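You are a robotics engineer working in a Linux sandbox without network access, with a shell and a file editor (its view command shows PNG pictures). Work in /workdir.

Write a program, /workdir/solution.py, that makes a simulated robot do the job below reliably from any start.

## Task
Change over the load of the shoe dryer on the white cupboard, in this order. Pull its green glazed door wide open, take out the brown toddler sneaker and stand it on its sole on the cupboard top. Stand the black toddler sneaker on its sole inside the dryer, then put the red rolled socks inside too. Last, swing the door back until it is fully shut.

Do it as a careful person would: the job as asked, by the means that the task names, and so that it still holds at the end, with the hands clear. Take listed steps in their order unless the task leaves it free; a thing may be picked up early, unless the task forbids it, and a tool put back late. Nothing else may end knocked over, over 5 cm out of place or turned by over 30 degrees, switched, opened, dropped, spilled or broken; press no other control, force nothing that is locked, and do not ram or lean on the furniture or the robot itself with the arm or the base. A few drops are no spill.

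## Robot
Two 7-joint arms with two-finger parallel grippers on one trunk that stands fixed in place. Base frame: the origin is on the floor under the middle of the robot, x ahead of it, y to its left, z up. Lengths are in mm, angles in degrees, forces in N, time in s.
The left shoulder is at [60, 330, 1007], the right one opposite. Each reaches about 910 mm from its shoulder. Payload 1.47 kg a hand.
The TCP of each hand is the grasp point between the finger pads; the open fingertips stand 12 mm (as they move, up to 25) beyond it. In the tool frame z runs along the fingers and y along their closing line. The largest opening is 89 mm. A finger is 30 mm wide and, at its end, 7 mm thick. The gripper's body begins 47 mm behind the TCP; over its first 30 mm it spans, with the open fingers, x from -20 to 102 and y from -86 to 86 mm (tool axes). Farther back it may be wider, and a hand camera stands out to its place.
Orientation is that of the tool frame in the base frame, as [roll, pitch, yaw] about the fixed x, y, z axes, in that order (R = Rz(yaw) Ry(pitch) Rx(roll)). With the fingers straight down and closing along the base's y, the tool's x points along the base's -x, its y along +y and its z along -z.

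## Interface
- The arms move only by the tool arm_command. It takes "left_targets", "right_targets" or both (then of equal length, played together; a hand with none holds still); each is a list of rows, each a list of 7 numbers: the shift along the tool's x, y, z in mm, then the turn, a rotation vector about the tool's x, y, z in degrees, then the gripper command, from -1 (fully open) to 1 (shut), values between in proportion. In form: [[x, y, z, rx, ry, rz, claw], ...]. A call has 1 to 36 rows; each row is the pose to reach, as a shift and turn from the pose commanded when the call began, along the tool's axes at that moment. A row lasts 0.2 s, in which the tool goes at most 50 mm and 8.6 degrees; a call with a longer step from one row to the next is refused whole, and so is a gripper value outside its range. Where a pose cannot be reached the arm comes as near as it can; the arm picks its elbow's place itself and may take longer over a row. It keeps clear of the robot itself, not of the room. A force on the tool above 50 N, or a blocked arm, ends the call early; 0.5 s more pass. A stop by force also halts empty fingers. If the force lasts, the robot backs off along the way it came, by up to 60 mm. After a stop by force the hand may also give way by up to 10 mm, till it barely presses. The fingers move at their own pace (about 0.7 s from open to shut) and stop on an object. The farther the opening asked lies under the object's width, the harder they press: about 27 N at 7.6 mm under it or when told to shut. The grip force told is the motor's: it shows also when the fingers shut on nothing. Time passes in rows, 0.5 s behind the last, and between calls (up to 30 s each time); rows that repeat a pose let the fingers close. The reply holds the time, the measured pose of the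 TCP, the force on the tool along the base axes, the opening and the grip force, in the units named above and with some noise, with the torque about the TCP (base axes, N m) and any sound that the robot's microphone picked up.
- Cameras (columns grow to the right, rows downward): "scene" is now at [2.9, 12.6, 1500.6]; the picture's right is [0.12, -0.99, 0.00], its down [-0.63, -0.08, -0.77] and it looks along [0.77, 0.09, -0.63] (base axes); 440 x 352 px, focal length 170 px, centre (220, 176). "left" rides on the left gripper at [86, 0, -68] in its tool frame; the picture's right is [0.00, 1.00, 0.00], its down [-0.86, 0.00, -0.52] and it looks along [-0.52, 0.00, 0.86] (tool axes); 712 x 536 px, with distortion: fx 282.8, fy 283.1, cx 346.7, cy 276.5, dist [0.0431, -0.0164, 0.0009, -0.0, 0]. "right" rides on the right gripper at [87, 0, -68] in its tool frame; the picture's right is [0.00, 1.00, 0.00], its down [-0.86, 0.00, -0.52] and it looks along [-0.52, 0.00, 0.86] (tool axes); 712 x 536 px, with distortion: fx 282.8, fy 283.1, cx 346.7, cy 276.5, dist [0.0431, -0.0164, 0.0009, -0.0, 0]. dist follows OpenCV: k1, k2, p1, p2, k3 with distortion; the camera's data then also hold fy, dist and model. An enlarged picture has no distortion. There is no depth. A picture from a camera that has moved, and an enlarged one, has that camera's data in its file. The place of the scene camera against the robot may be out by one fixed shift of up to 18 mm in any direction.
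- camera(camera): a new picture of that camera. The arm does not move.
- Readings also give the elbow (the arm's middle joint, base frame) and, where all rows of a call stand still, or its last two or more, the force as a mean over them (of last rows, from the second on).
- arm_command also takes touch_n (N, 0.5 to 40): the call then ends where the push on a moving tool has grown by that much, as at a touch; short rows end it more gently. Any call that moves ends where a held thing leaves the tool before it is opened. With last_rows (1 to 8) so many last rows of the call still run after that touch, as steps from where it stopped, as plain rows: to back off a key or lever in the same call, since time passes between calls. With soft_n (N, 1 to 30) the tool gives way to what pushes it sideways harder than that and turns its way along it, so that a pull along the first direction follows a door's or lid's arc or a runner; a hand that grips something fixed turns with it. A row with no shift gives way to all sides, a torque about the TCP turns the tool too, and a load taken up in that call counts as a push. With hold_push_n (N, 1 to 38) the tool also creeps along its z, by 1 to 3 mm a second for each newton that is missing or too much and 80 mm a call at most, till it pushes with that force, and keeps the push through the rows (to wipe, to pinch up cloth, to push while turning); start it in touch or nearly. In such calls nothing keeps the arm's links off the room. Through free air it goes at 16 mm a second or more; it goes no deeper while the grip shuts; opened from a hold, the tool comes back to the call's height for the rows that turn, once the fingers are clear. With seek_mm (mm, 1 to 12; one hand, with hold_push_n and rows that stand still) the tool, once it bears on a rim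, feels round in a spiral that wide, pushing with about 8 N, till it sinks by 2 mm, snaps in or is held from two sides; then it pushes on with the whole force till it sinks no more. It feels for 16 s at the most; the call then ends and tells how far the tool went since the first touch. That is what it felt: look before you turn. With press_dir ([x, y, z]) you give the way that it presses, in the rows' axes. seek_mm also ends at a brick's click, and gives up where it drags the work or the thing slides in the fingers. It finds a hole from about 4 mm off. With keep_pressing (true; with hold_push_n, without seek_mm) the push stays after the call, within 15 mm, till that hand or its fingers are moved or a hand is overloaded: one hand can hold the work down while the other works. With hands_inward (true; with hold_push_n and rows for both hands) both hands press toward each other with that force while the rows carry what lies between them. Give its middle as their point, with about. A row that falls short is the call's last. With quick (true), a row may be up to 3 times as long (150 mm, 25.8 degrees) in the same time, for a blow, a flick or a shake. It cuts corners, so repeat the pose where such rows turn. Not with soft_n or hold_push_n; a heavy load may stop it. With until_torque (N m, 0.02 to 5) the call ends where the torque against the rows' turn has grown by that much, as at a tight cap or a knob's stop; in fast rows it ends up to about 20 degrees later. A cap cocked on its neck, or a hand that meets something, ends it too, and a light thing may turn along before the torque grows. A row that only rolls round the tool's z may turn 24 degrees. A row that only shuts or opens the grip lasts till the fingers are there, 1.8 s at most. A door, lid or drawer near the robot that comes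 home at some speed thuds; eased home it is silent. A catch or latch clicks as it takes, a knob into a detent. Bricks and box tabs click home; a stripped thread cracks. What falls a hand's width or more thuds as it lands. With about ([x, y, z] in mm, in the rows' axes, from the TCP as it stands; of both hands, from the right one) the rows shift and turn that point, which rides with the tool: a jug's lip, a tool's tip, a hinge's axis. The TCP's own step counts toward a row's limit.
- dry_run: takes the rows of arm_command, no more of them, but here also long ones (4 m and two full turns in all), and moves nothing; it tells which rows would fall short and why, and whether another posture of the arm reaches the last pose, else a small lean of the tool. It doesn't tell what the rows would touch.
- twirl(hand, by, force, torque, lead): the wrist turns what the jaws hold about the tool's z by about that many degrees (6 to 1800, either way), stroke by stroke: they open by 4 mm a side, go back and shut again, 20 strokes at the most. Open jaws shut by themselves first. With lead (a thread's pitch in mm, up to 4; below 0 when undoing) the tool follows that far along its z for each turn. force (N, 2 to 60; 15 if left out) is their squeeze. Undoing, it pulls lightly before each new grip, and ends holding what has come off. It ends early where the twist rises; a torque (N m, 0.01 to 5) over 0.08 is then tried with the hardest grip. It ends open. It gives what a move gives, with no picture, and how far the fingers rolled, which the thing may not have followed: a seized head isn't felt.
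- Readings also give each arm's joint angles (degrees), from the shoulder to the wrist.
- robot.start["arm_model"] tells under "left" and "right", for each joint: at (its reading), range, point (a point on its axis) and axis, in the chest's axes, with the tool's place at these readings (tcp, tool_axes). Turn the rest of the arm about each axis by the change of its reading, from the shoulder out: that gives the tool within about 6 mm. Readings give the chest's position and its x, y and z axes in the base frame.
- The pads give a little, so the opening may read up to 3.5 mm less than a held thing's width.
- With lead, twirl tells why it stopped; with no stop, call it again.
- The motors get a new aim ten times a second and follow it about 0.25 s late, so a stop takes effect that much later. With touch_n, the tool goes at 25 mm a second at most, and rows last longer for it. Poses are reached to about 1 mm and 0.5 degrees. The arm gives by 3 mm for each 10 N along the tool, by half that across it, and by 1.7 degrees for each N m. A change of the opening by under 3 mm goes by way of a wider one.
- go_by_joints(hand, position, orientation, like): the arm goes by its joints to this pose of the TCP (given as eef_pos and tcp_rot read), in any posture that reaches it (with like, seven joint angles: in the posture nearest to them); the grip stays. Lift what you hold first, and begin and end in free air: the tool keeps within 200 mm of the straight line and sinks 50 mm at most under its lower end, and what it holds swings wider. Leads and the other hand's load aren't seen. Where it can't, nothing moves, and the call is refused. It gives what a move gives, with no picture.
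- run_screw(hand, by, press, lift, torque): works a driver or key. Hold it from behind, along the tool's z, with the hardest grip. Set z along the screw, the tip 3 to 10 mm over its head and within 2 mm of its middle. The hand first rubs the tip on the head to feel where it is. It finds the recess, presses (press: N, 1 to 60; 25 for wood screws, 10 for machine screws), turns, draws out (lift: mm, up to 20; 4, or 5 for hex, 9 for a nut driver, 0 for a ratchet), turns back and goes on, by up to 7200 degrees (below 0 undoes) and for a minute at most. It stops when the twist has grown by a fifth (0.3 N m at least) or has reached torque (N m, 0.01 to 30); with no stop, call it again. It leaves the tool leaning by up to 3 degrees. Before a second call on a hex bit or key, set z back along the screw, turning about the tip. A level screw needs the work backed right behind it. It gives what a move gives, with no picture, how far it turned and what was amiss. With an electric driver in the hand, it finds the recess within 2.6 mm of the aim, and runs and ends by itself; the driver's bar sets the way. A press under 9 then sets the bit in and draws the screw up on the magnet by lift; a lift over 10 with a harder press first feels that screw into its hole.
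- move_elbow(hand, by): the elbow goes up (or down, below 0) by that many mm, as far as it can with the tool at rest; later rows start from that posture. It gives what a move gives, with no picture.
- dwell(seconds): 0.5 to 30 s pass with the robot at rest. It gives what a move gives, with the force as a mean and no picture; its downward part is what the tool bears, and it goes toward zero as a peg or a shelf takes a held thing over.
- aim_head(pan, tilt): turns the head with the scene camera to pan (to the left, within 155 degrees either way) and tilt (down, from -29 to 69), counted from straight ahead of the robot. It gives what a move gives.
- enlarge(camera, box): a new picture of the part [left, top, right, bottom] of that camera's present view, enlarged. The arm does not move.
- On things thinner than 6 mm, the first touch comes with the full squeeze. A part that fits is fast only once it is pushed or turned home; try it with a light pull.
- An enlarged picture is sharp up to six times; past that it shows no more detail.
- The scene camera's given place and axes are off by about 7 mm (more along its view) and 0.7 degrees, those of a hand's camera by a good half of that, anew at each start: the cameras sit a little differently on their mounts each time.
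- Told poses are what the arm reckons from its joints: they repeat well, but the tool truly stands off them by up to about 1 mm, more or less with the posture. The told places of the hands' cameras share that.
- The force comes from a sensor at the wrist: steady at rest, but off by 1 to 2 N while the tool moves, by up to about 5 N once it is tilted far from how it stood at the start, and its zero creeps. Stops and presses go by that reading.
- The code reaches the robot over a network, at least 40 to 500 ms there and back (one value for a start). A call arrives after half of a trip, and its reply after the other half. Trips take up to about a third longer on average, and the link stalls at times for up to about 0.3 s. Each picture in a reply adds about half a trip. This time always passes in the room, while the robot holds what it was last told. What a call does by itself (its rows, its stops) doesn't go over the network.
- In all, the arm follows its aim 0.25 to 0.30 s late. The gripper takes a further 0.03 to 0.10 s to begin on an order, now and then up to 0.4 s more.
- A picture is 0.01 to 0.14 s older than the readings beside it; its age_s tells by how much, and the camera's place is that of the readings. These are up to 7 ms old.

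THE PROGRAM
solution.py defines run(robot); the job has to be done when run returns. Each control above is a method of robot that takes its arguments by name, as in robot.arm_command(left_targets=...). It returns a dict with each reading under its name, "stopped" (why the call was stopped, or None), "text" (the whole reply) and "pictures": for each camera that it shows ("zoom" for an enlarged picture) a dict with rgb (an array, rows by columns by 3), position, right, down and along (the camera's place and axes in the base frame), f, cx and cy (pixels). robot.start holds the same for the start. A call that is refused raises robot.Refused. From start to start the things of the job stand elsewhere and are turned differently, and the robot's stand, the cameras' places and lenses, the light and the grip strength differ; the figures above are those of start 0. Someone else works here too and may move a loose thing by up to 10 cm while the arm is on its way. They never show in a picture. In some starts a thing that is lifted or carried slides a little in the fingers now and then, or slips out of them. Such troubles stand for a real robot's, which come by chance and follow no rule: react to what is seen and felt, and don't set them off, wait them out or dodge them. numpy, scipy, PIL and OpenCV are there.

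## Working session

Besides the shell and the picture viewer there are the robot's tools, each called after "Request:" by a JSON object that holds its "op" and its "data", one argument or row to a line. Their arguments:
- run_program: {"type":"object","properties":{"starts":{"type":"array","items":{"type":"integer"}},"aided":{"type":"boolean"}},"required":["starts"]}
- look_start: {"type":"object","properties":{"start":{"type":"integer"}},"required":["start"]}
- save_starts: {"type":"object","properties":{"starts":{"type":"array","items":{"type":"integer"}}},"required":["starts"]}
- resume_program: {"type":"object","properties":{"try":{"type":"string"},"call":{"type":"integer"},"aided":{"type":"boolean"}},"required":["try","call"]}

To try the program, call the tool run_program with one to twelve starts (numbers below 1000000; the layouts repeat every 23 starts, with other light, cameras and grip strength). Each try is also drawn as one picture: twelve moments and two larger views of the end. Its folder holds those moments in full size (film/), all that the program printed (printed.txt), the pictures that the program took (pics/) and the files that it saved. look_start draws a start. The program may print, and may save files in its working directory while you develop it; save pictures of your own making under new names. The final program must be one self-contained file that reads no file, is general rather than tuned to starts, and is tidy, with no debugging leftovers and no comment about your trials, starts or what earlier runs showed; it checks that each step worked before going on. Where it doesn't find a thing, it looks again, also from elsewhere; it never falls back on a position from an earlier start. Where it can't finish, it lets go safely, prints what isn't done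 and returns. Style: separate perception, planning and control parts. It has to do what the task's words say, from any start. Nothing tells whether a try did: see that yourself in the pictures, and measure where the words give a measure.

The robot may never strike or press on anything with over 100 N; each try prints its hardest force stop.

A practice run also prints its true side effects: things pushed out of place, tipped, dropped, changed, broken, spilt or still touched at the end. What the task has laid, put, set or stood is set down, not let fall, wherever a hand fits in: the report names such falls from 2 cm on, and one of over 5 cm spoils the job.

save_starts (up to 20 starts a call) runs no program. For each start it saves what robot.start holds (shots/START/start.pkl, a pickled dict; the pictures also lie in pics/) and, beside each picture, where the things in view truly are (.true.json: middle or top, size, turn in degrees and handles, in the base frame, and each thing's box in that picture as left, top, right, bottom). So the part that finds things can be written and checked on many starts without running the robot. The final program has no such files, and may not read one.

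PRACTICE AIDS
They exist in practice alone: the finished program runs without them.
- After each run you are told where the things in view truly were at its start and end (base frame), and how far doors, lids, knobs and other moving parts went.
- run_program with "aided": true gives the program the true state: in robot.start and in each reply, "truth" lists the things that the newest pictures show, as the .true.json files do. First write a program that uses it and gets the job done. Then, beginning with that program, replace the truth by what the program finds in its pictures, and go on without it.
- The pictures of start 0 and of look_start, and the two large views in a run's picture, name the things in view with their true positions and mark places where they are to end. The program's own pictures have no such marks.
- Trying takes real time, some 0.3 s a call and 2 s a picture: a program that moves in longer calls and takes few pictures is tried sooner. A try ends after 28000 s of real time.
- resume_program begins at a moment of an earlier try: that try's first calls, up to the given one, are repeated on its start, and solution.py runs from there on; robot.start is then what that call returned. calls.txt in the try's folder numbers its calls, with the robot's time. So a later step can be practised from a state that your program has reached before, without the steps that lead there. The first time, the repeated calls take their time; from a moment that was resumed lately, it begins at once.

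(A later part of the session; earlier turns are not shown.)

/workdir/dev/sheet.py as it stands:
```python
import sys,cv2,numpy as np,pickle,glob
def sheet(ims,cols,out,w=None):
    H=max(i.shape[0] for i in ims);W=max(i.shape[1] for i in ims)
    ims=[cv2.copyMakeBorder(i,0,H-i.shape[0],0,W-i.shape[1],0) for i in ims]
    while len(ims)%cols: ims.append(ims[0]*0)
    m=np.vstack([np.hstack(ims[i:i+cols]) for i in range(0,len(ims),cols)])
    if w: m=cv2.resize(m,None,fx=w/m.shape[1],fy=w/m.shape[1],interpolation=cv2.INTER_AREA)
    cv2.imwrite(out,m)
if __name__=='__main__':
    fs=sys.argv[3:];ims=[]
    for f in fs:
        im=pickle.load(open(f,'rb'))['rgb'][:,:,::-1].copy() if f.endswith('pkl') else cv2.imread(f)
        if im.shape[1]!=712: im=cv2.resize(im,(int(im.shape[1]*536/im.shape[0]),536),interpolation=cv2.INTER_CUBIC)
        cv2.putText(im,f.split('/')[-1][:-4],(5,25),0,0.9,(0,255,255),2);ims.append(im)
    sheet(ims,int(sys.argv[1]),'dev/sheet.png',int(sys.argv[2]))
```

Request:
{"op": "run_program", "data": {
  "starts": [11,14,15,17,18,19,20,21],
  "aided": true
}}

```text
start 11: the program ran to its end; ended at 254 s after 132 calls; force stops 0; side effects: none; picture: runs/015_start11/film.png
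truly, at the start (base frame, mm): shoe dryer door middle [584.0, 158.0, 953.0], turned to 0.0 degrees (shut 0.0, open 110.0); right toddler suede sneaker middle [700.0, 138.0, 869.0], turned -170.0 degrees; shoe-care cupboard top top [755.0, 350.0, 800.0], turned -90.0 degrees; right toddler mesh sneaker middle [821.0, -132.0, 835.0], turned 50.0 degrees; shoe dryer top [751.0, 198.0, 836.0], turned 100.0 degrees; rolled socks middle [663.0, -240.0, 830.0], turned 47.0 degrees; start button of the shoe dryer middle [597.0, 19.0, 1128.0], slid to -0.0 (shut 0.0, open 4.0)
truly, at the end (base frame, mm): shoe dryer door middle [584.0, 158.0, 953.0], turned to 0.0 degrees (shut 0.0, open 110.0); right toddler suede sneaker middle [605.0, -141.0, 833.0], turned -151.0 degrees; shoe-care cupboard top top [755.0, 350.0, 800.0], turned -90.0 degrees; right toddler mesh sneaker middle [671.0, 248.0, 871.0], turned 25.0 degrees; shoe dryer top [751.0, 198.0, 836.0], turned 100.0 degrees; rolled socks middle [688.0, 105.0, 866.0], turned 10.0 degrees
truly, parts that move: shoe dryer door turns from 0 (shut) to 110 (open) degrees: 0 at the start, 0 to 105.4 on the way, 0 at the end; start button of the shoe dryer slides from 0 (shut) to 4 (open) mm: -0 at the start, -0 to -0 on the way, -0 at the end; shoe dryer fan turns from 0 (shut) to 360 (open) degrees: -0 at the start, -0 to -0 on the way, -0 at the end; right shoe-care cupboard door turns from 0 (shut) to 108 (open) degrees: 0 at the start, 0 to 0 on the way, 0 at the end
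PLAN t85 brown r c9 x15 h26 p147 sk0 top
PLAN t115 black r c26 x-17 h46 p45 sk0 in
PLAN t148 red s r c11 x-17 h30 p33 sk0 in

start 14: the program ran to its end; ended at 313 s after 187 calls; force stops 0; side effects: toddler black right tipped; picture: runs/015_start14/film.png
truly, at the start (base frame, mm): shoe dryer door middle [569.0, 60.0, 953.0], turned to 0.0 degrees (shut 0.0, open 110.0); right toddler suede sneaker middle [680.0, 20.0, 869.0], turned -180.0 degrees; shoe-care cupboard top top [755.0, 250.0, 800.0], turned -90.0 degrees; right toddler mesh sneaker middle [704.0, -233.0, 835.0], turned 101.0 degrees; shoe dryer top [740.0, 70.0, 836.0], turned 90.0 degrees; rolled socks middle [569.0, -246.0, 830.0], turned 87.0 degrees; start button of the shoe dryer middle [558.0, -80.0, 1128.0], slid to -0.0 (shut 0.0, open 4.0); shoe dryer middle [756.0, 70.0, 977.0], turned 90.0 degrees
truly, at the end (base frame, mm): shoe dryer door middle [569.0, 60.0, 953.0], turned to 0.0 degrees (shut 0.0, open 110.0); right toddler suede sneaker middle [832.0, -338.0, 833.0], turned -166.0 degrees; right toddler mesh sneaker middle [698.0, 142.0, 860.0], turned 14.0 degrees; shoe dryer top [740.0, 70.0, 836.0], turned 90.0 degrees; rolled socks middle [665.0, 9.0, 866.0], turned 0.0 degrees
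truly, parts that move: shoe dryer door turns from 0 (shut) to 110 (open) degrees: 0 at the start, 0 to 104.3 on the way, 0 at the end; start button of the shoe dryer slides from 0 (shut) to 4 (open) mm: -0 at the start, -0 to -0 on the way, -0 at the end; shoe dryer fan turns from 0 (shut) to 360 (open) degrees: -0 at the start, -0 to -0 on the way, -0 at the end; right shoe-care cupboard door turns from 0 (shut) to 108 (open) degrees: 0 at the start, 0 to 0 on the way, 0 at the end
PLAN t69 brown r c17 x0 h30 p147 sk0 top
PLAN t117 black r c27 x-17 h46 p45 sk0 in
  STOP 136.0 stopped in row 13 (right hand): the held thing left the tool; the commanded pose is now th
  seen black sneaker shot 22 err [  0.9  -6.1 -22.5] tilt 96 changed [194.1  19.3] judge 1.00 0.74
PLAN t140 black r c15 x-17 h42 p58 sk10 top
  seen black sneaker shot 23 err [-10.4   1.2 174. ] tilt 96 changed [ 13.4 163.5] judge 0.98 0.67
PLAN t148 black r c24 x15 h26 p135 sk16 in
  seen black sneaker shot 24 err [-14.6  -0.4 174. ] tilt 96 changed [4.5 0. ] judge 0.99 0.78
  seen black sneaker shot 25 err [-15.7  -1.3 174. ] tilt 96 changed [1.4 0. ] judge 0.99 0.78
  seen black sneaker shot 28 err [-14.1  -0.3 172.5] tilt 96 changed [2.8 1.5] judge 0.99 0.77
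PLAN t163 black r c21 x0 h26 p135 sk16 in
  seen black sneaker shot 29 err [-11.1  -0.7 174. ] tilt 96 changed [3.  1.5] judge 0.99 0.77
  seen black sneaker shot 30 err [-13.1  -0.5 174. ] tilt 96 changed [2. 0.] judge 0.99 0.77
  seen black sneaker shot 35 err [-18.8  -0.6 171.8] tilt 96 changed [9. 6.] judge 0.97 0.72
PLAN t197 red s r c12 x15 h30 p147 sk0 in
  GONE black sneaker shot 42
  seen black sneaker shot 43 err [ -7.9   2.5 172. ] tilt 96 changed [0 0] judge 0.99 0.56
  seen black sneaker shot 44 err [ -6.9   2.4 172. ] tilt 96 changed [1. 0.] judge 0.99 0.56

start 15: the program ran to its end; ended at 289 s after 164 calls; force stops 0; side effects: none; picture: runs/015_start15/film.png
truly, at the start (base frame, mm): shoe dryer door middle [569.0, -40.0, 953.0], turned to 0.0 degrees (shut 0.0, open 110.0); right toddler suede sneaker middle [680.0, -80.0, 869.0], turned -180.0 degrees; right toddler mesh sneaker middle [756.0, -388.0, 835.0], turned -84.0 degrees; shoe dryer top [740.0, -30.0, 836.0], turned 90.0 degrees; rolled socks middle [561.0, -349.0, 830.0], turned -98.0 degrees; start button of the shoe dryer middle [557.0, -180.0, 1128.0], slid to -0.0 (shut 0.0, open 4.0); shoe dryer middle [756.0, -30.0, 977.0], turned 90.0 degrees; right kids boot middle [630.0, 309.0, 857.0], turned 180.0 degrees
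truly, at the end (base frame, mm): shoe dryer door middle [569.0, -40.0, 953.0], turned to 0.0 degrees (shut 0.0, open 110.0); right toddler suede sneaker middle [660.0, -396.0, 833.0], turned -91.0 degrees; right toddler mesh sneaker middle [687.0, 32.0, 871.0], turned -4.0 degrees; shoe dryer top [740.0, -30.0, 836.0], turned 90.0 degrees; rolled socks middle [661.0, -90.0, 866.0], turned -180.0 degrees; start button of the shoe dryer middle [557.0, -180.0, 1128.0], slid to -0.0 (shut 0.0, open 4.0)
truly, parts that move: shoe dryer door turns from 0 (shut) to 110 (open) degrees: 0 at the start, 0 to 105.6 on the way, 0 at the end; start button of the shoe dryer slides from 0 (shut) to 4 (open) mm: -0 at the start, -0 to -0 on the way, -0 at the end; shoe dryer fan turns from 0 (shut) to 360 (open) degrees: -0 at the start, -0 to -0 on the way, -0 at the end
PLAN t81 brown r c50 x15 h26 p147 sk0 top
PLAN t125 black r c23 x0 h38 p70 sk0 top
PLAN t154 black r c30 x-17 h46 p45 sk10 in
PLAN t184 red s r c14 x-17 h30 p45 sk0 in
  seen red socks shot 31 err [-1.7 -3.2  0.5] tilt 0 changed [55.8  0. ] judge 0.97 0.98
PLAN t201 red s r c17 x-17 h30 p45 sk0 in

start 17: the program ran to its end; ended at 294 s after 150 calls; force stops 0; side effects: none; picture: runs/015_start17/film.png
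truly, at the start (base frame, mm): shoe dryer door middle [667.0, 192.0, 953.0], turned to 0.0 degrees (shut 0.0, open 110.0); right toddler suede sneaker middle [781.0, 163.0, 869.0], turned -174.0 degrees; shoe-care cupboard top top [855.0, 350.0, 800.0], turned -90.0 degrees; right toddler mesh sneaker middle [801.0, -100.0, 835.0], turned 153.0 degrees; shoe dryer top [836.0, 219.0, 836.0], turned 96.0 degrees; rolled socks middle [740.0, -226.0, 830.0], turned -160.0 degrees; start button of the shoe dryer middle [669.0, 52.0, 1128.0], slid to -0.0 (shut 0.0, open 4.0)
truly, at the end (base frame, mm): shoe dryer door middle [667.0, 192.0, 953.0], turned to 0.0 degrees (shut 0.0, open 110.0); right toddler suede sneaker middle [914.0, -218.0, 833.0], turned -151.0 degrees; shoe-care cupboard top top [855.0, 350.0, 800.0], turned -90.0 degrees; right toddler mesh sneaker middle [778.0, 273.0, 871.0], turned -177.0 degrees; shoe dryer top [836.0, 219.0, 836.0], turned 96.0 degrees; rolled socks middle [750.0, 130.0, 866.0], turned -174.0 degrees
truly, parts that move: shoe dryer door turns from 0 (shut) to 110 (open) degrees: 0 at the start, 0 to 103.7 on the way, 0 at the end; start button of the shoe dryer slides from 0 (shut) to 4 (open) mm: -0 at the start, -0 to -0 on the way, -0 at the end; shoe dryer fan turns from 0 (shut) to 360 (open) degrees: -0 at the start, -0 to -0 on the way, -0 at the end; right shoe-care cupboard door turns from 0 (shut) to 108 (open) degrees: 0 at the start, 0 to 0 on the way, 0 at the end
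PLAN t80 brown r c18 x15 h26 p147 sk0 top
PLAN t130 black l c19 x15 h26 p135 sk12 in
PLAN t172 red s r c8 x-17 h30 p45 sk0 in

start 18: the program ran to its end; ended at 330 s after 183 calls; force stops 0; side effects: none; picture: runs/015_start18/film.png
truly, at the start (base frame, mm): shoe dryer door middle [619.0, 210.0, 953.0], turned to 0.0 degrees (shut 0.0, open 110.0); right toddler suede sneaker middle [730.0, 170.0, 869.0], turned -180.0 degrees; shoe-care cupboard top top [805.0, 400.0, 800.0], turned -90.0 degrees; right toddler mesh sneaker middle [849.0, -68.0, 835.0], turned 143.0 degrees; shoe dryer top [790.0, 220.0, 836.0], turned 90.0 degrees; rolled socks middle [816.0, -218.0, 830.0], turned 5.0 degrees; start button of the shoe dryer middle [607.0, 70.0, 1128.0], slid to -0.0 (shut 0.0, open 4.0)
truly, at the end (base frame, mm): shoe dryer door middle [619.0, 210.0, 953.0], turned to 0.0 degrees (shut 0.0, open 110.0); right toddler suede sneaker middle [653.0, -35.0, 833.0], turned -166.0 degrees; shoe-care cupboard top top [805.0, 400.0, 800.0], turned -90.0 degrees; right toddler mesh sneaker middle [733.0, 278.0, 871.0], turned -174.0 degrees; shoe dryer top [790.0, 220.0, 836.0], turned 90.0 degrees; rolled socks middle [711.0, 143.0, 866.0], turned -1.0 degrees
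truly, parts that move: shoe dryer door turns from 0 (shut) to 110 (open) degrees: 0 at the start, 0 to 104.4 on the way, 0 at the end; start button of the shoe dryer slides from 0 (shut) to 4 (open) mm: -0 at the start, -0 to -0 on the way, -0 at the end; shoe dryer fan turns from 0 (shut) to 360 (open) degrees: -0 at the start, -0 to -0 on the way, -0 at the end; right shoe-care cupboard door turns from 0 (shut) to 108 (open) degrees: 0 at the start, 0 to 0 on the way, 0 at the end
PLAN t80 brown l c39 x15 h26 p147 sk0 top
PLAN t111 black r c29 x-17 h30 p122 sk26 top
PLAN t142 black r c36 x-17 h30 p122 sk26 top
PLAN t166 black l c13 x15 h26 p135 sk10 in
  seen black sneaker shot 28 err [-0.6 -1.5 -0. ] tilt 0 changed [30.6  3. ] judge 0.98 0.82
PLAN t181 black l c17 x0 h26 p135 sk16 in
PLAN t208 red s r c8 x-17 h30 p45 sk0 in

start 19: the program ran to its end; ended at 336 s after 187 calls; force stops 0; side effects: none; picture: runs/015_start19/film.png
truly, at the start (base frame, mm): shoe dryer door middle [619.0, -11.0, 953.0], turned to 0.0 degrees (shut 0.0, open 110.0); right toddler suede sneaker middle [724.0, -64.0, 869.0], turned 173.0 degrees; shoe-care cupboard top top [805.0, 100.0, 800.0], turned -90.0 degrees; right toddler mesh sneaker middle [835.0, -382.0, 835.0], turned -100.0 degrees; shoe dryer top [789.0, -21.0, 836.0], turned 83.0 degrees; rolled socks middle [689.0, -389.0, 830.0], turned -172.0 degrees; start button of the shoe dryer middle [591.0, -148.0, 1128.0], slid to -0.0 (shut 0.0, open 4.0)
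truly, at the end (base frame, mm): shoe dryer door middle [619.0, -11.0, 953.0], turned to 0.0 degrees (shut 0.0, open 110.0); right toddler suede sneaker middle [637.0, -277.0, 833.0], turned 180.0 degrees; right toddler mesh sneaker middle [744.0, 43.0, 871.0], turned -180.0 degrees; shoe dryer top [789.0, -21.0, 836.0], turned 83.0 degrees; rolled socks middle [705.0, -75.0, 866.0], turned 167.0 degrees; start button of the shoe dryer middle [591.0, -148.0, 1128.0], slid to -0.0 (shut 0.0, open 4.0)
truly, parts that move: shoe dryer door turns from 0 (shut) to 110 (open) degrees: 0 at the start, 0 to 105.4 on the way, 0 at the end; start button of the shoe dryer slides from 0 (shut) to 4 (open) mm: -0 at the start, -0 to -0 on the way, -0 at the end; shoe dryer fan turns from 0 (shut) to 360 (open) degrees: -0 at the start, -0 to -0 on the way, -0 at the end; right shoe-care cupboard door turns from 0 (shut) to 108 (open) degrees: 0 at the start, 0 to 0 on the way, 0 at the end
PLAN t84 brown r c23 x15 h26 p147 sk0 top
PLAN t116 black r c33 x-17 h46 p147 sk20 in
  STOP 138.2 stopped in row 8 (right hand): the held thing left the tool; the commanded pose is now the
  seen black sneaker shot 25 err [ 1.8  1.3 -0. ] tilt 0 changed [106.7   1.5] judge 0.99 0.94
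PLAN t157 black r c20 x0 h34 p147 sk16 in
  STOP 180.2 stopped in row 8 (right hand): the held thing left the tool; the commanded pose is now the
  seen black sneaker shot 32 err [ 0.5 -1.  -2. ] tilt 0 changed [103.6   6.1] judge 0.80 0.75
PLAN t185 black r c20 x15 h26 p135 sk16 in
PLAN t224 red s r c12 x-17 h30 p45 sk10 in

start 20: the program ran to its end; ended at 120 s after 59 calls; force stops 0; side effects: none; picture: runs/015_start20/film.png
truly, at the start (base frame, mm): shoe dryer door middle [569.0, 60.0, 953.0], turned to 0.0 degrees (shut 0.0, open 110.0); right toddler suede sneaker middle [680.0, 20.0, 869.0], turned -180.0 degrees; shoe-care cupboard top top [755.0, 250.0, 800.0], turned -90.0 degrees; right toddler mesh sneaker middle [713.0, -248.0, 835.0], turned 62.0 degrees; shoe dryer top [740.0, 70.0, 836.0], turned 90.0 degrees; rolled socks middle [587.0, -259.0, 830.0], turned -95.0 degrees; start button of the shoe dryer middle [558.0, -80.0, 1128.0], slid to -0.0 (shut 0.0, open 4.0); shoe dryer middle [756.0, 70.0, 977.0], turned 90.0 degrees
truly, at the end (base frame, mm): shoe dryer door middle [356.0, 313.0, 953.0], turned to 103.8 degrees (shut 0.0, open 110.0); right toddler suede sneaker middle [680.0, 20.0, 869.0], turned -180.0 degrees; shoe-care cupboard top top [755.0, 250.0, 800.0], turned -90.0 degrees; right toddler mesh sneaker middle [713.0, -248.0, 835.0], turned 62.0 degrees; shoe dryer top [740.0, 70.0, 836.0], turned 90.0 degrees; rolled socks middle [587.0, -259.0, 830.0], turned -95.0 degrees
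truly, parts that move: shoe dryer door turns from 0 (shut) to 110 (open) degrees: 0 at the start, 0 to 103.8 on the way, 103.8 at the end; start button of the shoe dryer slides from 0 (shut) to 4 (open) mm: -0 at the start, -0 to -0 on the way, -0 at the end; shoe dryer fan turns from 0 (shut) to 360 (open) degrees: -0 at the start, -0 to -0 on the way, -0 at the end
  fit dryer right True [-5.1 -0.5  0.7]
PLAN t70 brown r c17 x15 h26 p147 sk0 top
Stopped, as the right arm found no free way. Not done: stand the brown sneaker on the cupboard; stand the black sneaker in the dryer; put the socks into the dryer; check the load; shut the door

start 21: the program ran to its end; ended at 262 s after 170 calls; force stops 0; side effects: none; picture: runs/015_start21/film.png
truly, at the start (base frame, mm): shoe dryer door middle [756.0, 127.0, 953.0], turned to 0.0 degrees (shut 0.0, open 110.0); right toddler suede sneaker middle [868.0, 91.0, 869.0], turned -178.0 degrees; right toddler mesh sneaker middle [902.0, -174.0, 835.0], turned -110.0 degrees; shoe dryer top [926.0, 144.0, 836.0], turned 92.0 degrees; rolled socks middle [717.0, -226.0, 830.0], turned -92.0 degrees
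truly, at the end (base frame, mm): shoe dryer door middle [756.0, 127.0, 953.0], turned to 0.0 degrees (shut 0.0, open 110.0); right toddler suede sneaker middle [752.0, -115.0, 833.0], turned 166.0 degrees; right toddler mesh sneaker middle [859.0, 82.0, 871.0], turned -163.0 degrees; shoe dryer top [926.0, 144.0, 836.0], turned 92.0 degrees; rolled socks middle [844.0, 200.0, 866.0], turned 2.0 degrees
truly, parts that move: shoe dryer door turns from 0 (shut) to 110 (open) degrees: 0 at the start, 0 to 105.1 on the way, 0 at the end; start button of the shoe dryer slides from 0 (shut) to 4 (open) mm: -0 at the start, -0 to -0 on the way, -0 at the end; shoe dryer fan turns from 0 (shut) to 360 (open) degrees: -0 at the start, -0 to -0 on the way, -0 at the end; right shoe-care cupboard door turns from 0 (shut) to 108 (open) degrees: 0 at the start, 0 to 0 on the way, 0 at the end
PLAN t70 brown l c21 x15 h26 p147 sk0 top
PLAN t92 black r c27 x15 h26 p147 sk23 top
  seen black sneaker shot 22 err [-0.4 -1.5 -1.5] tilt 0 changed [ 6.  16.4] judge 0.99 0.71
PLAN t120 black r c21 x15 h26 p147 sk0 in
PLAN t145 red s r c8 x0 h30 p90 sk0 top
PLAN t175 red s l c16 x-17 h30 p45 sk0 in
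```

```bash
cd /workdir; echo == 14; awk '/PLAN t117/,/PLAN t140/' runs/015_start14/log.txt | grep -v " J " | cut -c1-190;  echo == 19; awk '/PLAN t116/,/PLAN t224/' runs/015_start19/log.txt | grep -v -E " J |seen (red|brown)|SHOT" | cut -c1-160; echo == 20; awk '/PLAN t70/,0' runs/015_start20/log.txt | cut -c1-150; tail -n 12 runs/015_start20/calls.txt | cut -c1-250
```

```text
== 14
PLAN t117 black r c27 x-17 h46 p45 sk0 in
   SHOT 16 right approach<carry_out<carry_out
  seen black sneaker shot 16 err [-0.4 -0.1 -2. ] tilt 0 changed [2. 0.] judge 0.98 0.51
  seen red socks shot 16 err [ 0.3 -5.4  0. ] tilt 0 changed [1. 0.] judge 1.01 0.97
126.3 r 3 [712.5, -291.7, 888.3] F [0.2, 0.1, 0.3] w 88.8 0.1
   SHOT 17 right approach<carry_out<carry_out
  seen black sneaker shot 17 err [-0.4 -0.1 -2. ] tilt 0 changed [0. 0.] judge 0.98 0.48
  seen red socks shot 17 err [-0.7 -6.4  1.5] tilt 0 changed [1.4 1.5] judge 0.99 0.97
129.7 r 3 [706.8, -250.1, 846.4] F [0.4, 0.3, 0.2] w 88.8 0.1
   SHOT 18 right pick_up<carry_out<carry_out
131.6 r 1 [707.0, -250.6, 846.7] F [0.3, 0.1, 0.0] w 43.2 27.9
      T r mesh sneaker [703.0, -233.0, 835.0] 101.0 tilt 0 [800.0, 870.0] in hand [ 4.5 -1.1 21. ]
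   SHOT 19 right pick_up<carry_out<carry_out
132.9 r 3 [706.9, -250.0, 866.0] F [0.2, 0.3, -0.6] w 43.2 27.3
      T r mesh sneaker [702.0, -232.0, 855.0] 101.0 tilt 0 [819.0, 890.0] in hand [ 5.2 -1.9 20.9]
   SHOT 20 right pick_up<carry_out<carry_out
136.0 r 36 [521.0, -235.7, 936.3] F [0.4, 1.3, 0.3] w 0.0 23.3 stopped in row 13 (right hand): the held thing left the tool; the commanded pose is now the measured one
  STOP 136.0 stopped in row 13 (right hand): the held thing left the tool; the commanded pose is now th
   SHOT 21 right carry<carry_out<carry_out
137.5 r 1 [521.5, -237.4, 935.5] F [0.2, 0.4, 0.2] w 88.8 0.0
139.5 r 7 [515.5, -293.7, 992.7] F [0.2, 0.3, 0.1] w 88.8 0.0
   SHOT 22 right carry_out<carry_out<bring
  seen black sneaker shot 22 err [  0.9  -6.1 -22.5] tilt 96 changed [194.1  19.3] judge 1.00 0.74
  seen red socks shot 22 err [-0.7 -6.4  1.5] tilt 0 changed [1.4 0. ] judge 0.98 0.97
PLAN t140 black r c15 x-17 h42 p58 sk10 top
== 19
PLAN t116 black r c33 x-17 h46 p147 sk20 in
  seen black sneaker shot 16 err [-0.5  0.5 -2. ] tilt 0 changed [1. 3.] judge 0.98 0.63
127.0 r 4 [811.6, -408.5, 879.2] F [0.4, -0.2, 0.1] w 88.9 0.0
  seen black sneaker shot 17 err [-0.6 -0.5 -2. ] tilt 0 changed [1. 0.] judge 0.98 0.69
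131.2 r 3 [838.2, -364.2, 845.6] F [0.1, -0.2, 0.0] w 88.9 0.1
133.6 r 1 [838.2, -364.6, 848.1] F [-0.6, -0.2, 3.0] w 42.2 21.0
      T r mesh sneaker [831.0, -381.0, 835.0] -117.0 tilt 0 [800.0, 870.0] in hand [-20.6   2.6  -7.7]
135.5 r 3 [838.4, -364.1, 864.1] F [0.3, 0.2, -1.2] w 42.2 21.1
      T r mesh sneaker [831.0, -381.0, 851.0] -117.0 tilt 0 [816.0, 886.0] in hand [-20.9   2.8  -8.2]
138.2 r 19 [737.5, -355.7, 936.2] F [0.3, -0.5, 0.0] w 0.0 18.1 stopped in row 8 (right hand): the held thing left the tool; the commanded pose is now the measu
  STOP 138.2 stopped in row 8 (right hand): the held thing left the tool; the commanded pose is now the
140.2 r 1 [737.4, -353.3, 935.7] F [0.0, 0.0, -0.3] w 88.9 0.0
142.4 r 7 [702.8, -409.9, 980.3] F [0.4, 0.2, -0.2] w 88.9 0.1
  seen black sneaker shot 25 err [ 1.8  1.3 -0. ] tilt 0 changed [106.7   1.5] judge 0.99 0.94
PLAN t157 black r c20 x0 h34 p147 sk16 in
  seen black sneaker shot 26 err [-0.2  0.3 -0. ] tilt 0 changed [2.2 0. ] judge 0.98 0.65
169.3 r 4 [807.7, -418.3, 871.9] F [0.7, 0.0, -0.2] w 88.9 0.1
  seen black sneaker shot 27 err [ 0.8  0.3 -0. ] tilt 0 changed [1. 0.] judge 0.97 0.61
173.3 r 3 [835.0, -376.3, 839.7] F [0.5, 0.0, 0.0] w 88.9 0.0
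175.7 r 1 [835.7, -375.3, 840.9] F [1.0, 1.2, 2.3] w 46.4 21.8
      T r mesh sneaker [835.0, -373.0, 835.0] -131.0 tilt 0 [800.0, 870.0] in hand [-4.5 -0.8  4.5]
177.5 r 3 [834.5, -376.6, 859.2] F [0.1, 0.3, -0.9] w 46.4 21.3
      T r mesh sneaker [834.0, -374.0, 853.0] -131.0 tilt 0 [818.0, 888.0] in hand [-4.5 -0.7  4.9]
180.2 r 30 [741.2, -336.5, 925.2] F [0.9, 0.7, 0.6] w 0.0 16.6 stopped in row 8 (right hand): the held thing left the tool; the commanded pose is now the measur
  STOP 180.2 stopped in row 8 (right hand): the held thing left the tool; the commanded pose is now the
182.2 r 1 [741.9, -337.0, 923.8] F [0.1, 0.2, -0.3] w 88.5 0.1
185.2 r 7 [697.9, -386.8, 966.9] F [0.5, 0.3, -0.2] w 88.5 0.1
  seen black sneaker shot 32 err [ 0.5 -1.  -2. ] tilt 0 changed [103.6   6.1] judge 0.80 0.75
PLAN t185 black r c20 x15 h26 p135 sk16 in
  seen black sneaker shot 33 err [-0.4  1.  -0.5] tilt 0 changed [2.2 1.5] judge 0.98 0.60
203.0 r 4 [793.6, -426.2, 873.8] F [0.0, 0.1, 0.0] w 88.5 0.0
  seen black sneaker shot 34 err [ 0.6  1.  -0.5] tilt 0 changed [1. 0.] judge 0.98 0.57
206.8 r 3 [821.0, -395.2, 831.0] F [0.4, 0.2, -0.3] w 88.5 0.1
209.2 r 1 [821.3, -394.5, 832.6] F [-0.1, -0.5, 2.5] w 56.2 20.8
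      T r mesh sneaker [829.0, -378.0, 835.0] -132.0 tilt 0 [800.0, 870.0] in hand [12.1 -8.2 11.1]
211.0 r 3 [820.9, -394.0, 851.1] F [0.4, 0.1, -1.3] w 56.2 21.0
      T r mesh sneaker [829.0, -378.0, 853.0] -132.0 tilt 0 [818.0, 889.0] in hand [11.9 -7.4 11.3]
218.4 r 31 [726.8, 45.3, 881.3] F [-0.1, 0.2, -0.9] w 56.2 20.9
      T r mesh sneaker [744.0, 51.0, 882.0] -179.0 tilt 12 [839.0, 924.0] in hand [12.1 -7.8 11.1]
220.6 r 11 [727.6, 44.9, 873.3] F [0.3, 0.1, 0.4] w 56.2 21.0 stopped in row 5 (right hand): the force on the tool changed by as much as was asked; the commande
      T r mesh sneaker [745.0, 51.0, 874.0] -179.0 tilt 12 [831.0, 916.0] in hand [12.1 -8.2 11.2]
221.8 r 1 [727.6, 44.9, 873.2] F [0.3, 0.2, 0.0] w 88.9 0.1
224.0 r 7 [628.1, 56.8, 907.3] F [0.2, -0.3, -0.3] w 88.9 0.0
  seen black sneaker shot 39 err [ 0.2  1.  -1. ] tilt 0 changed [2.2 6. ] judge 0.97 0.95
PLAN t224 red s r c12 x-17 h30 p45 sk10 in
== 20
PLAN t70 brown r c17 x15 h26 p147 sk0 top
75.8 l J [490.5, 240.2, 1182.7] F [-0.7, -1.1, -0.2] w 88.7 0.1
78.1 l J [358.4, 468.8, 1282.5] F [-0.5, -0.9, 0.2] w 88.7 0.0
82.7 r J [651.2, -164.8, 1319.7] F [-0.1, 0.6, 0.6] w 49.6 0.0
86.9 r J [593.9, 79.4, 1373.9] F [0.4, 0.6, 0.6] w 49.6 0.0
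90.9 r J [608.8, 15.4, 1315.2] F [-0.2, 0.5, 0.5] w 49.6 0.0
92.9 r J [659.4, -39.2, 1335.1] F [0.1, 0.3, 0.3] w 49.6 0.1
96.0 r J [593.5, 80.1, 1373.7] F [0.0, 0.6, 0.3] w 49.6 0.1
99.9 r J [608.0, 16.3, 1314.9] F [0.0, 0.5, 0.6] w 49.6 0.1
101.9 r J [659.3, -38.7, 1334.7] F [-0.1, 0.1, 0.5] w 49.6 0.0
105.0 r J [593.9, 79.1, 1373.1] F [0.2, -0.1, 0.1] w 49.6 0.1
108.9 r J [608.8, 15.8, 1313.7] F [0.1, 0.7, 0.3] w 49.6 0.0
110.9 r J [659.2, -38.2, 1333.5] F [0.0, 0.3, 0.8] w 49.6 0.2
114.0 r J [593.6, 79.1, 1373.8] F [0.2, 0.2, 0.7] w 49.6 0.0
116.0 r J [571.8, 17.2, 1374.7] F [-0.1, 0.8, 0.4] w 49.6 0.0
118.0 r J [518.2, -167.6, 1328.4] F [0.0, 0.2, 0.4] w 49.6 0.1
119.9 r J [357.9, -469.1, 1283.1] F [0.3, 0.4, 0.2] w 49.6 0.1
48 90.9 s go_by_joints
49 92.9 s go_by_joints
50 96.0 s go_by_joints
51 99.9 s go_by_joints
52 101.9 s go_by_joints
53 105.0 s go_by_joints
54 108.9 s go_by_joints
55 110.9 s go_by_joints
56 114.0 s go_by_joints
57 116.0 s go_by_joints
58 118.0 s go_by_joints
59 119.9 s go_by_joints
```

```bash
cd /workdir; python dev/sheet.py 4 1800 runs/015_start14/shot{18,19,20,21,22,23,35,44}.pkl
```

```text
(no output)
```

View /workdir/dev/sheet.png

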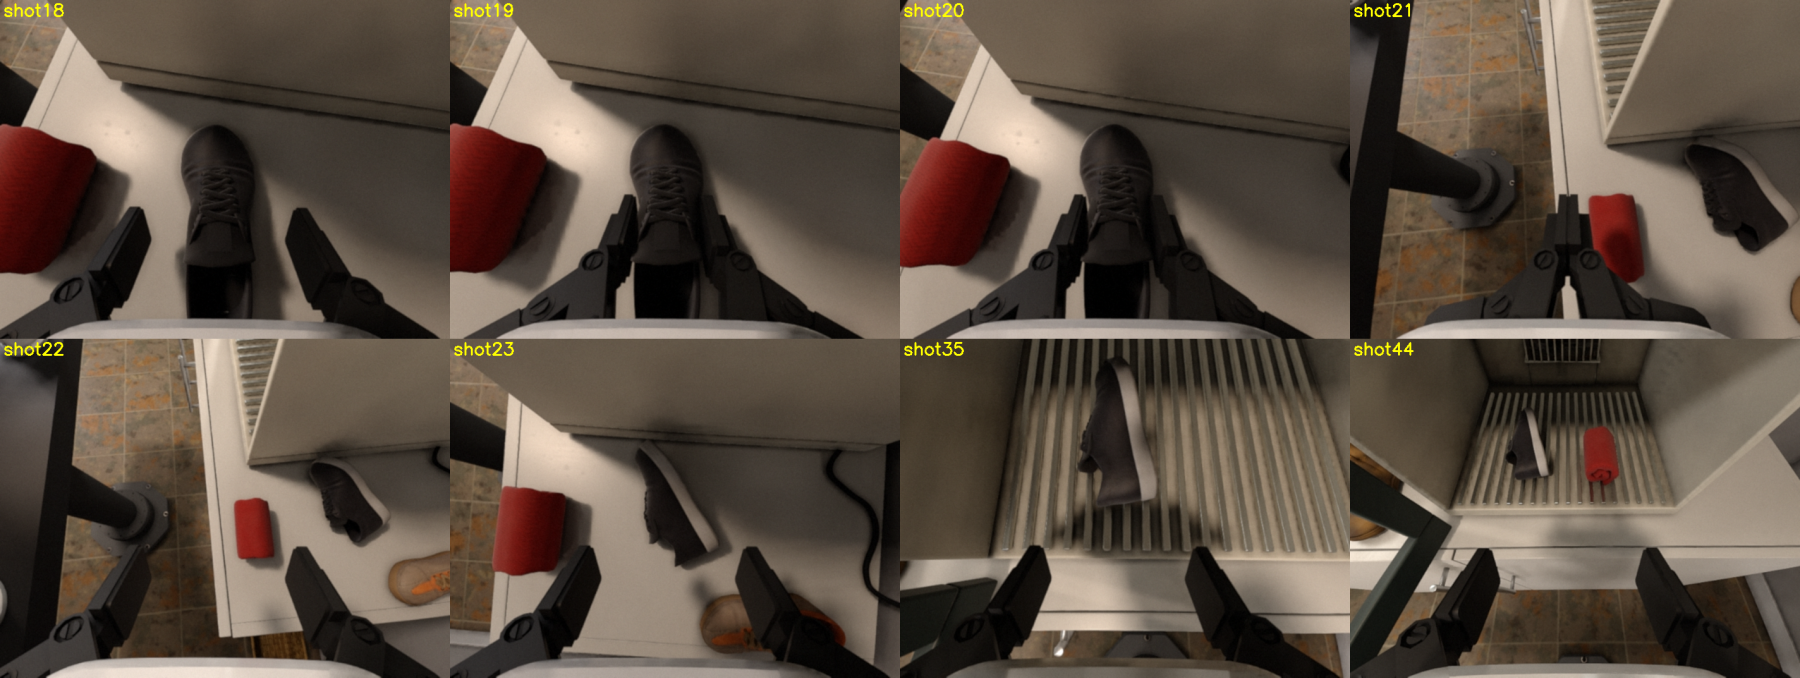

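```bash
cd /workdir; ls; ls dev dev/src; wc -l dev/src/*.py; cat dev/mk3.sh
```

```text
dev
pics
runs
shots
solution.py
start0
dev:
ak.py
base.py
cam.py
ch.py
data.py
e3.py
e4.py
e5.py
e6.py
e7.py
hull.py
hull0.npz
hull1.npz
kin.py
kin0.py
lay.py
lay0.png
lay1.png
lib.py
m0.png
m1.png
mk.sh
mk2.sh
mk3.sh
mock0.py
mont.py
o1.txt
o2.txt
ov.py
p1.py
p2.py
p3.py
p4.py
p5.py
p6.py
p7.py
pl.py
q.py
q1.py
q2.py
q3.py
q4.py
rect.py
sheet.png
sheet.py
sheet0.png
spy.py
src
sub.py
summ.py
t1.py
t10.py
t11.py
t2.py
t3.py
t4.py
t5.py
t6.py
t7.py
t8.py
t9.py
truth.py
xp.py

dev/src:
10_geometry.py
20_robot.py
30_room.py
40_pictures.py
42_survey.py
44_things.py
50_motion_planning.py
52_door_planning.py
54_carry_planning.py
56_strategy.py
58_view_planning.py
60_control.py
70_task.py
   169 dev/src/10_geometry.py
   183 dev/src/20_robot.py
   137 dev/src/30_room.py
    77 dev/src/40_pictures.py
   232 dev/src/42_survey.py
   192 dev/src/44_things.py
   173 dev/src/50_motion_planning.py
    64 dev/src/52_door_planning.py
   279 dev/src/54_carry_planning.py
   132 dev/src/56_strategy.py
    52 dev/src/58_view_planning.py
   122 dev/src/60_control.py
   346 dev/src/70_task.py
  2158 total
cd /workdir; cat dev/src/*.py > solution.py; if [ "$1" = spy ]; then sed -n 1,6p dev/truth.py >> solution.py; cat dev/spy.py >> solution.py; fi
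```

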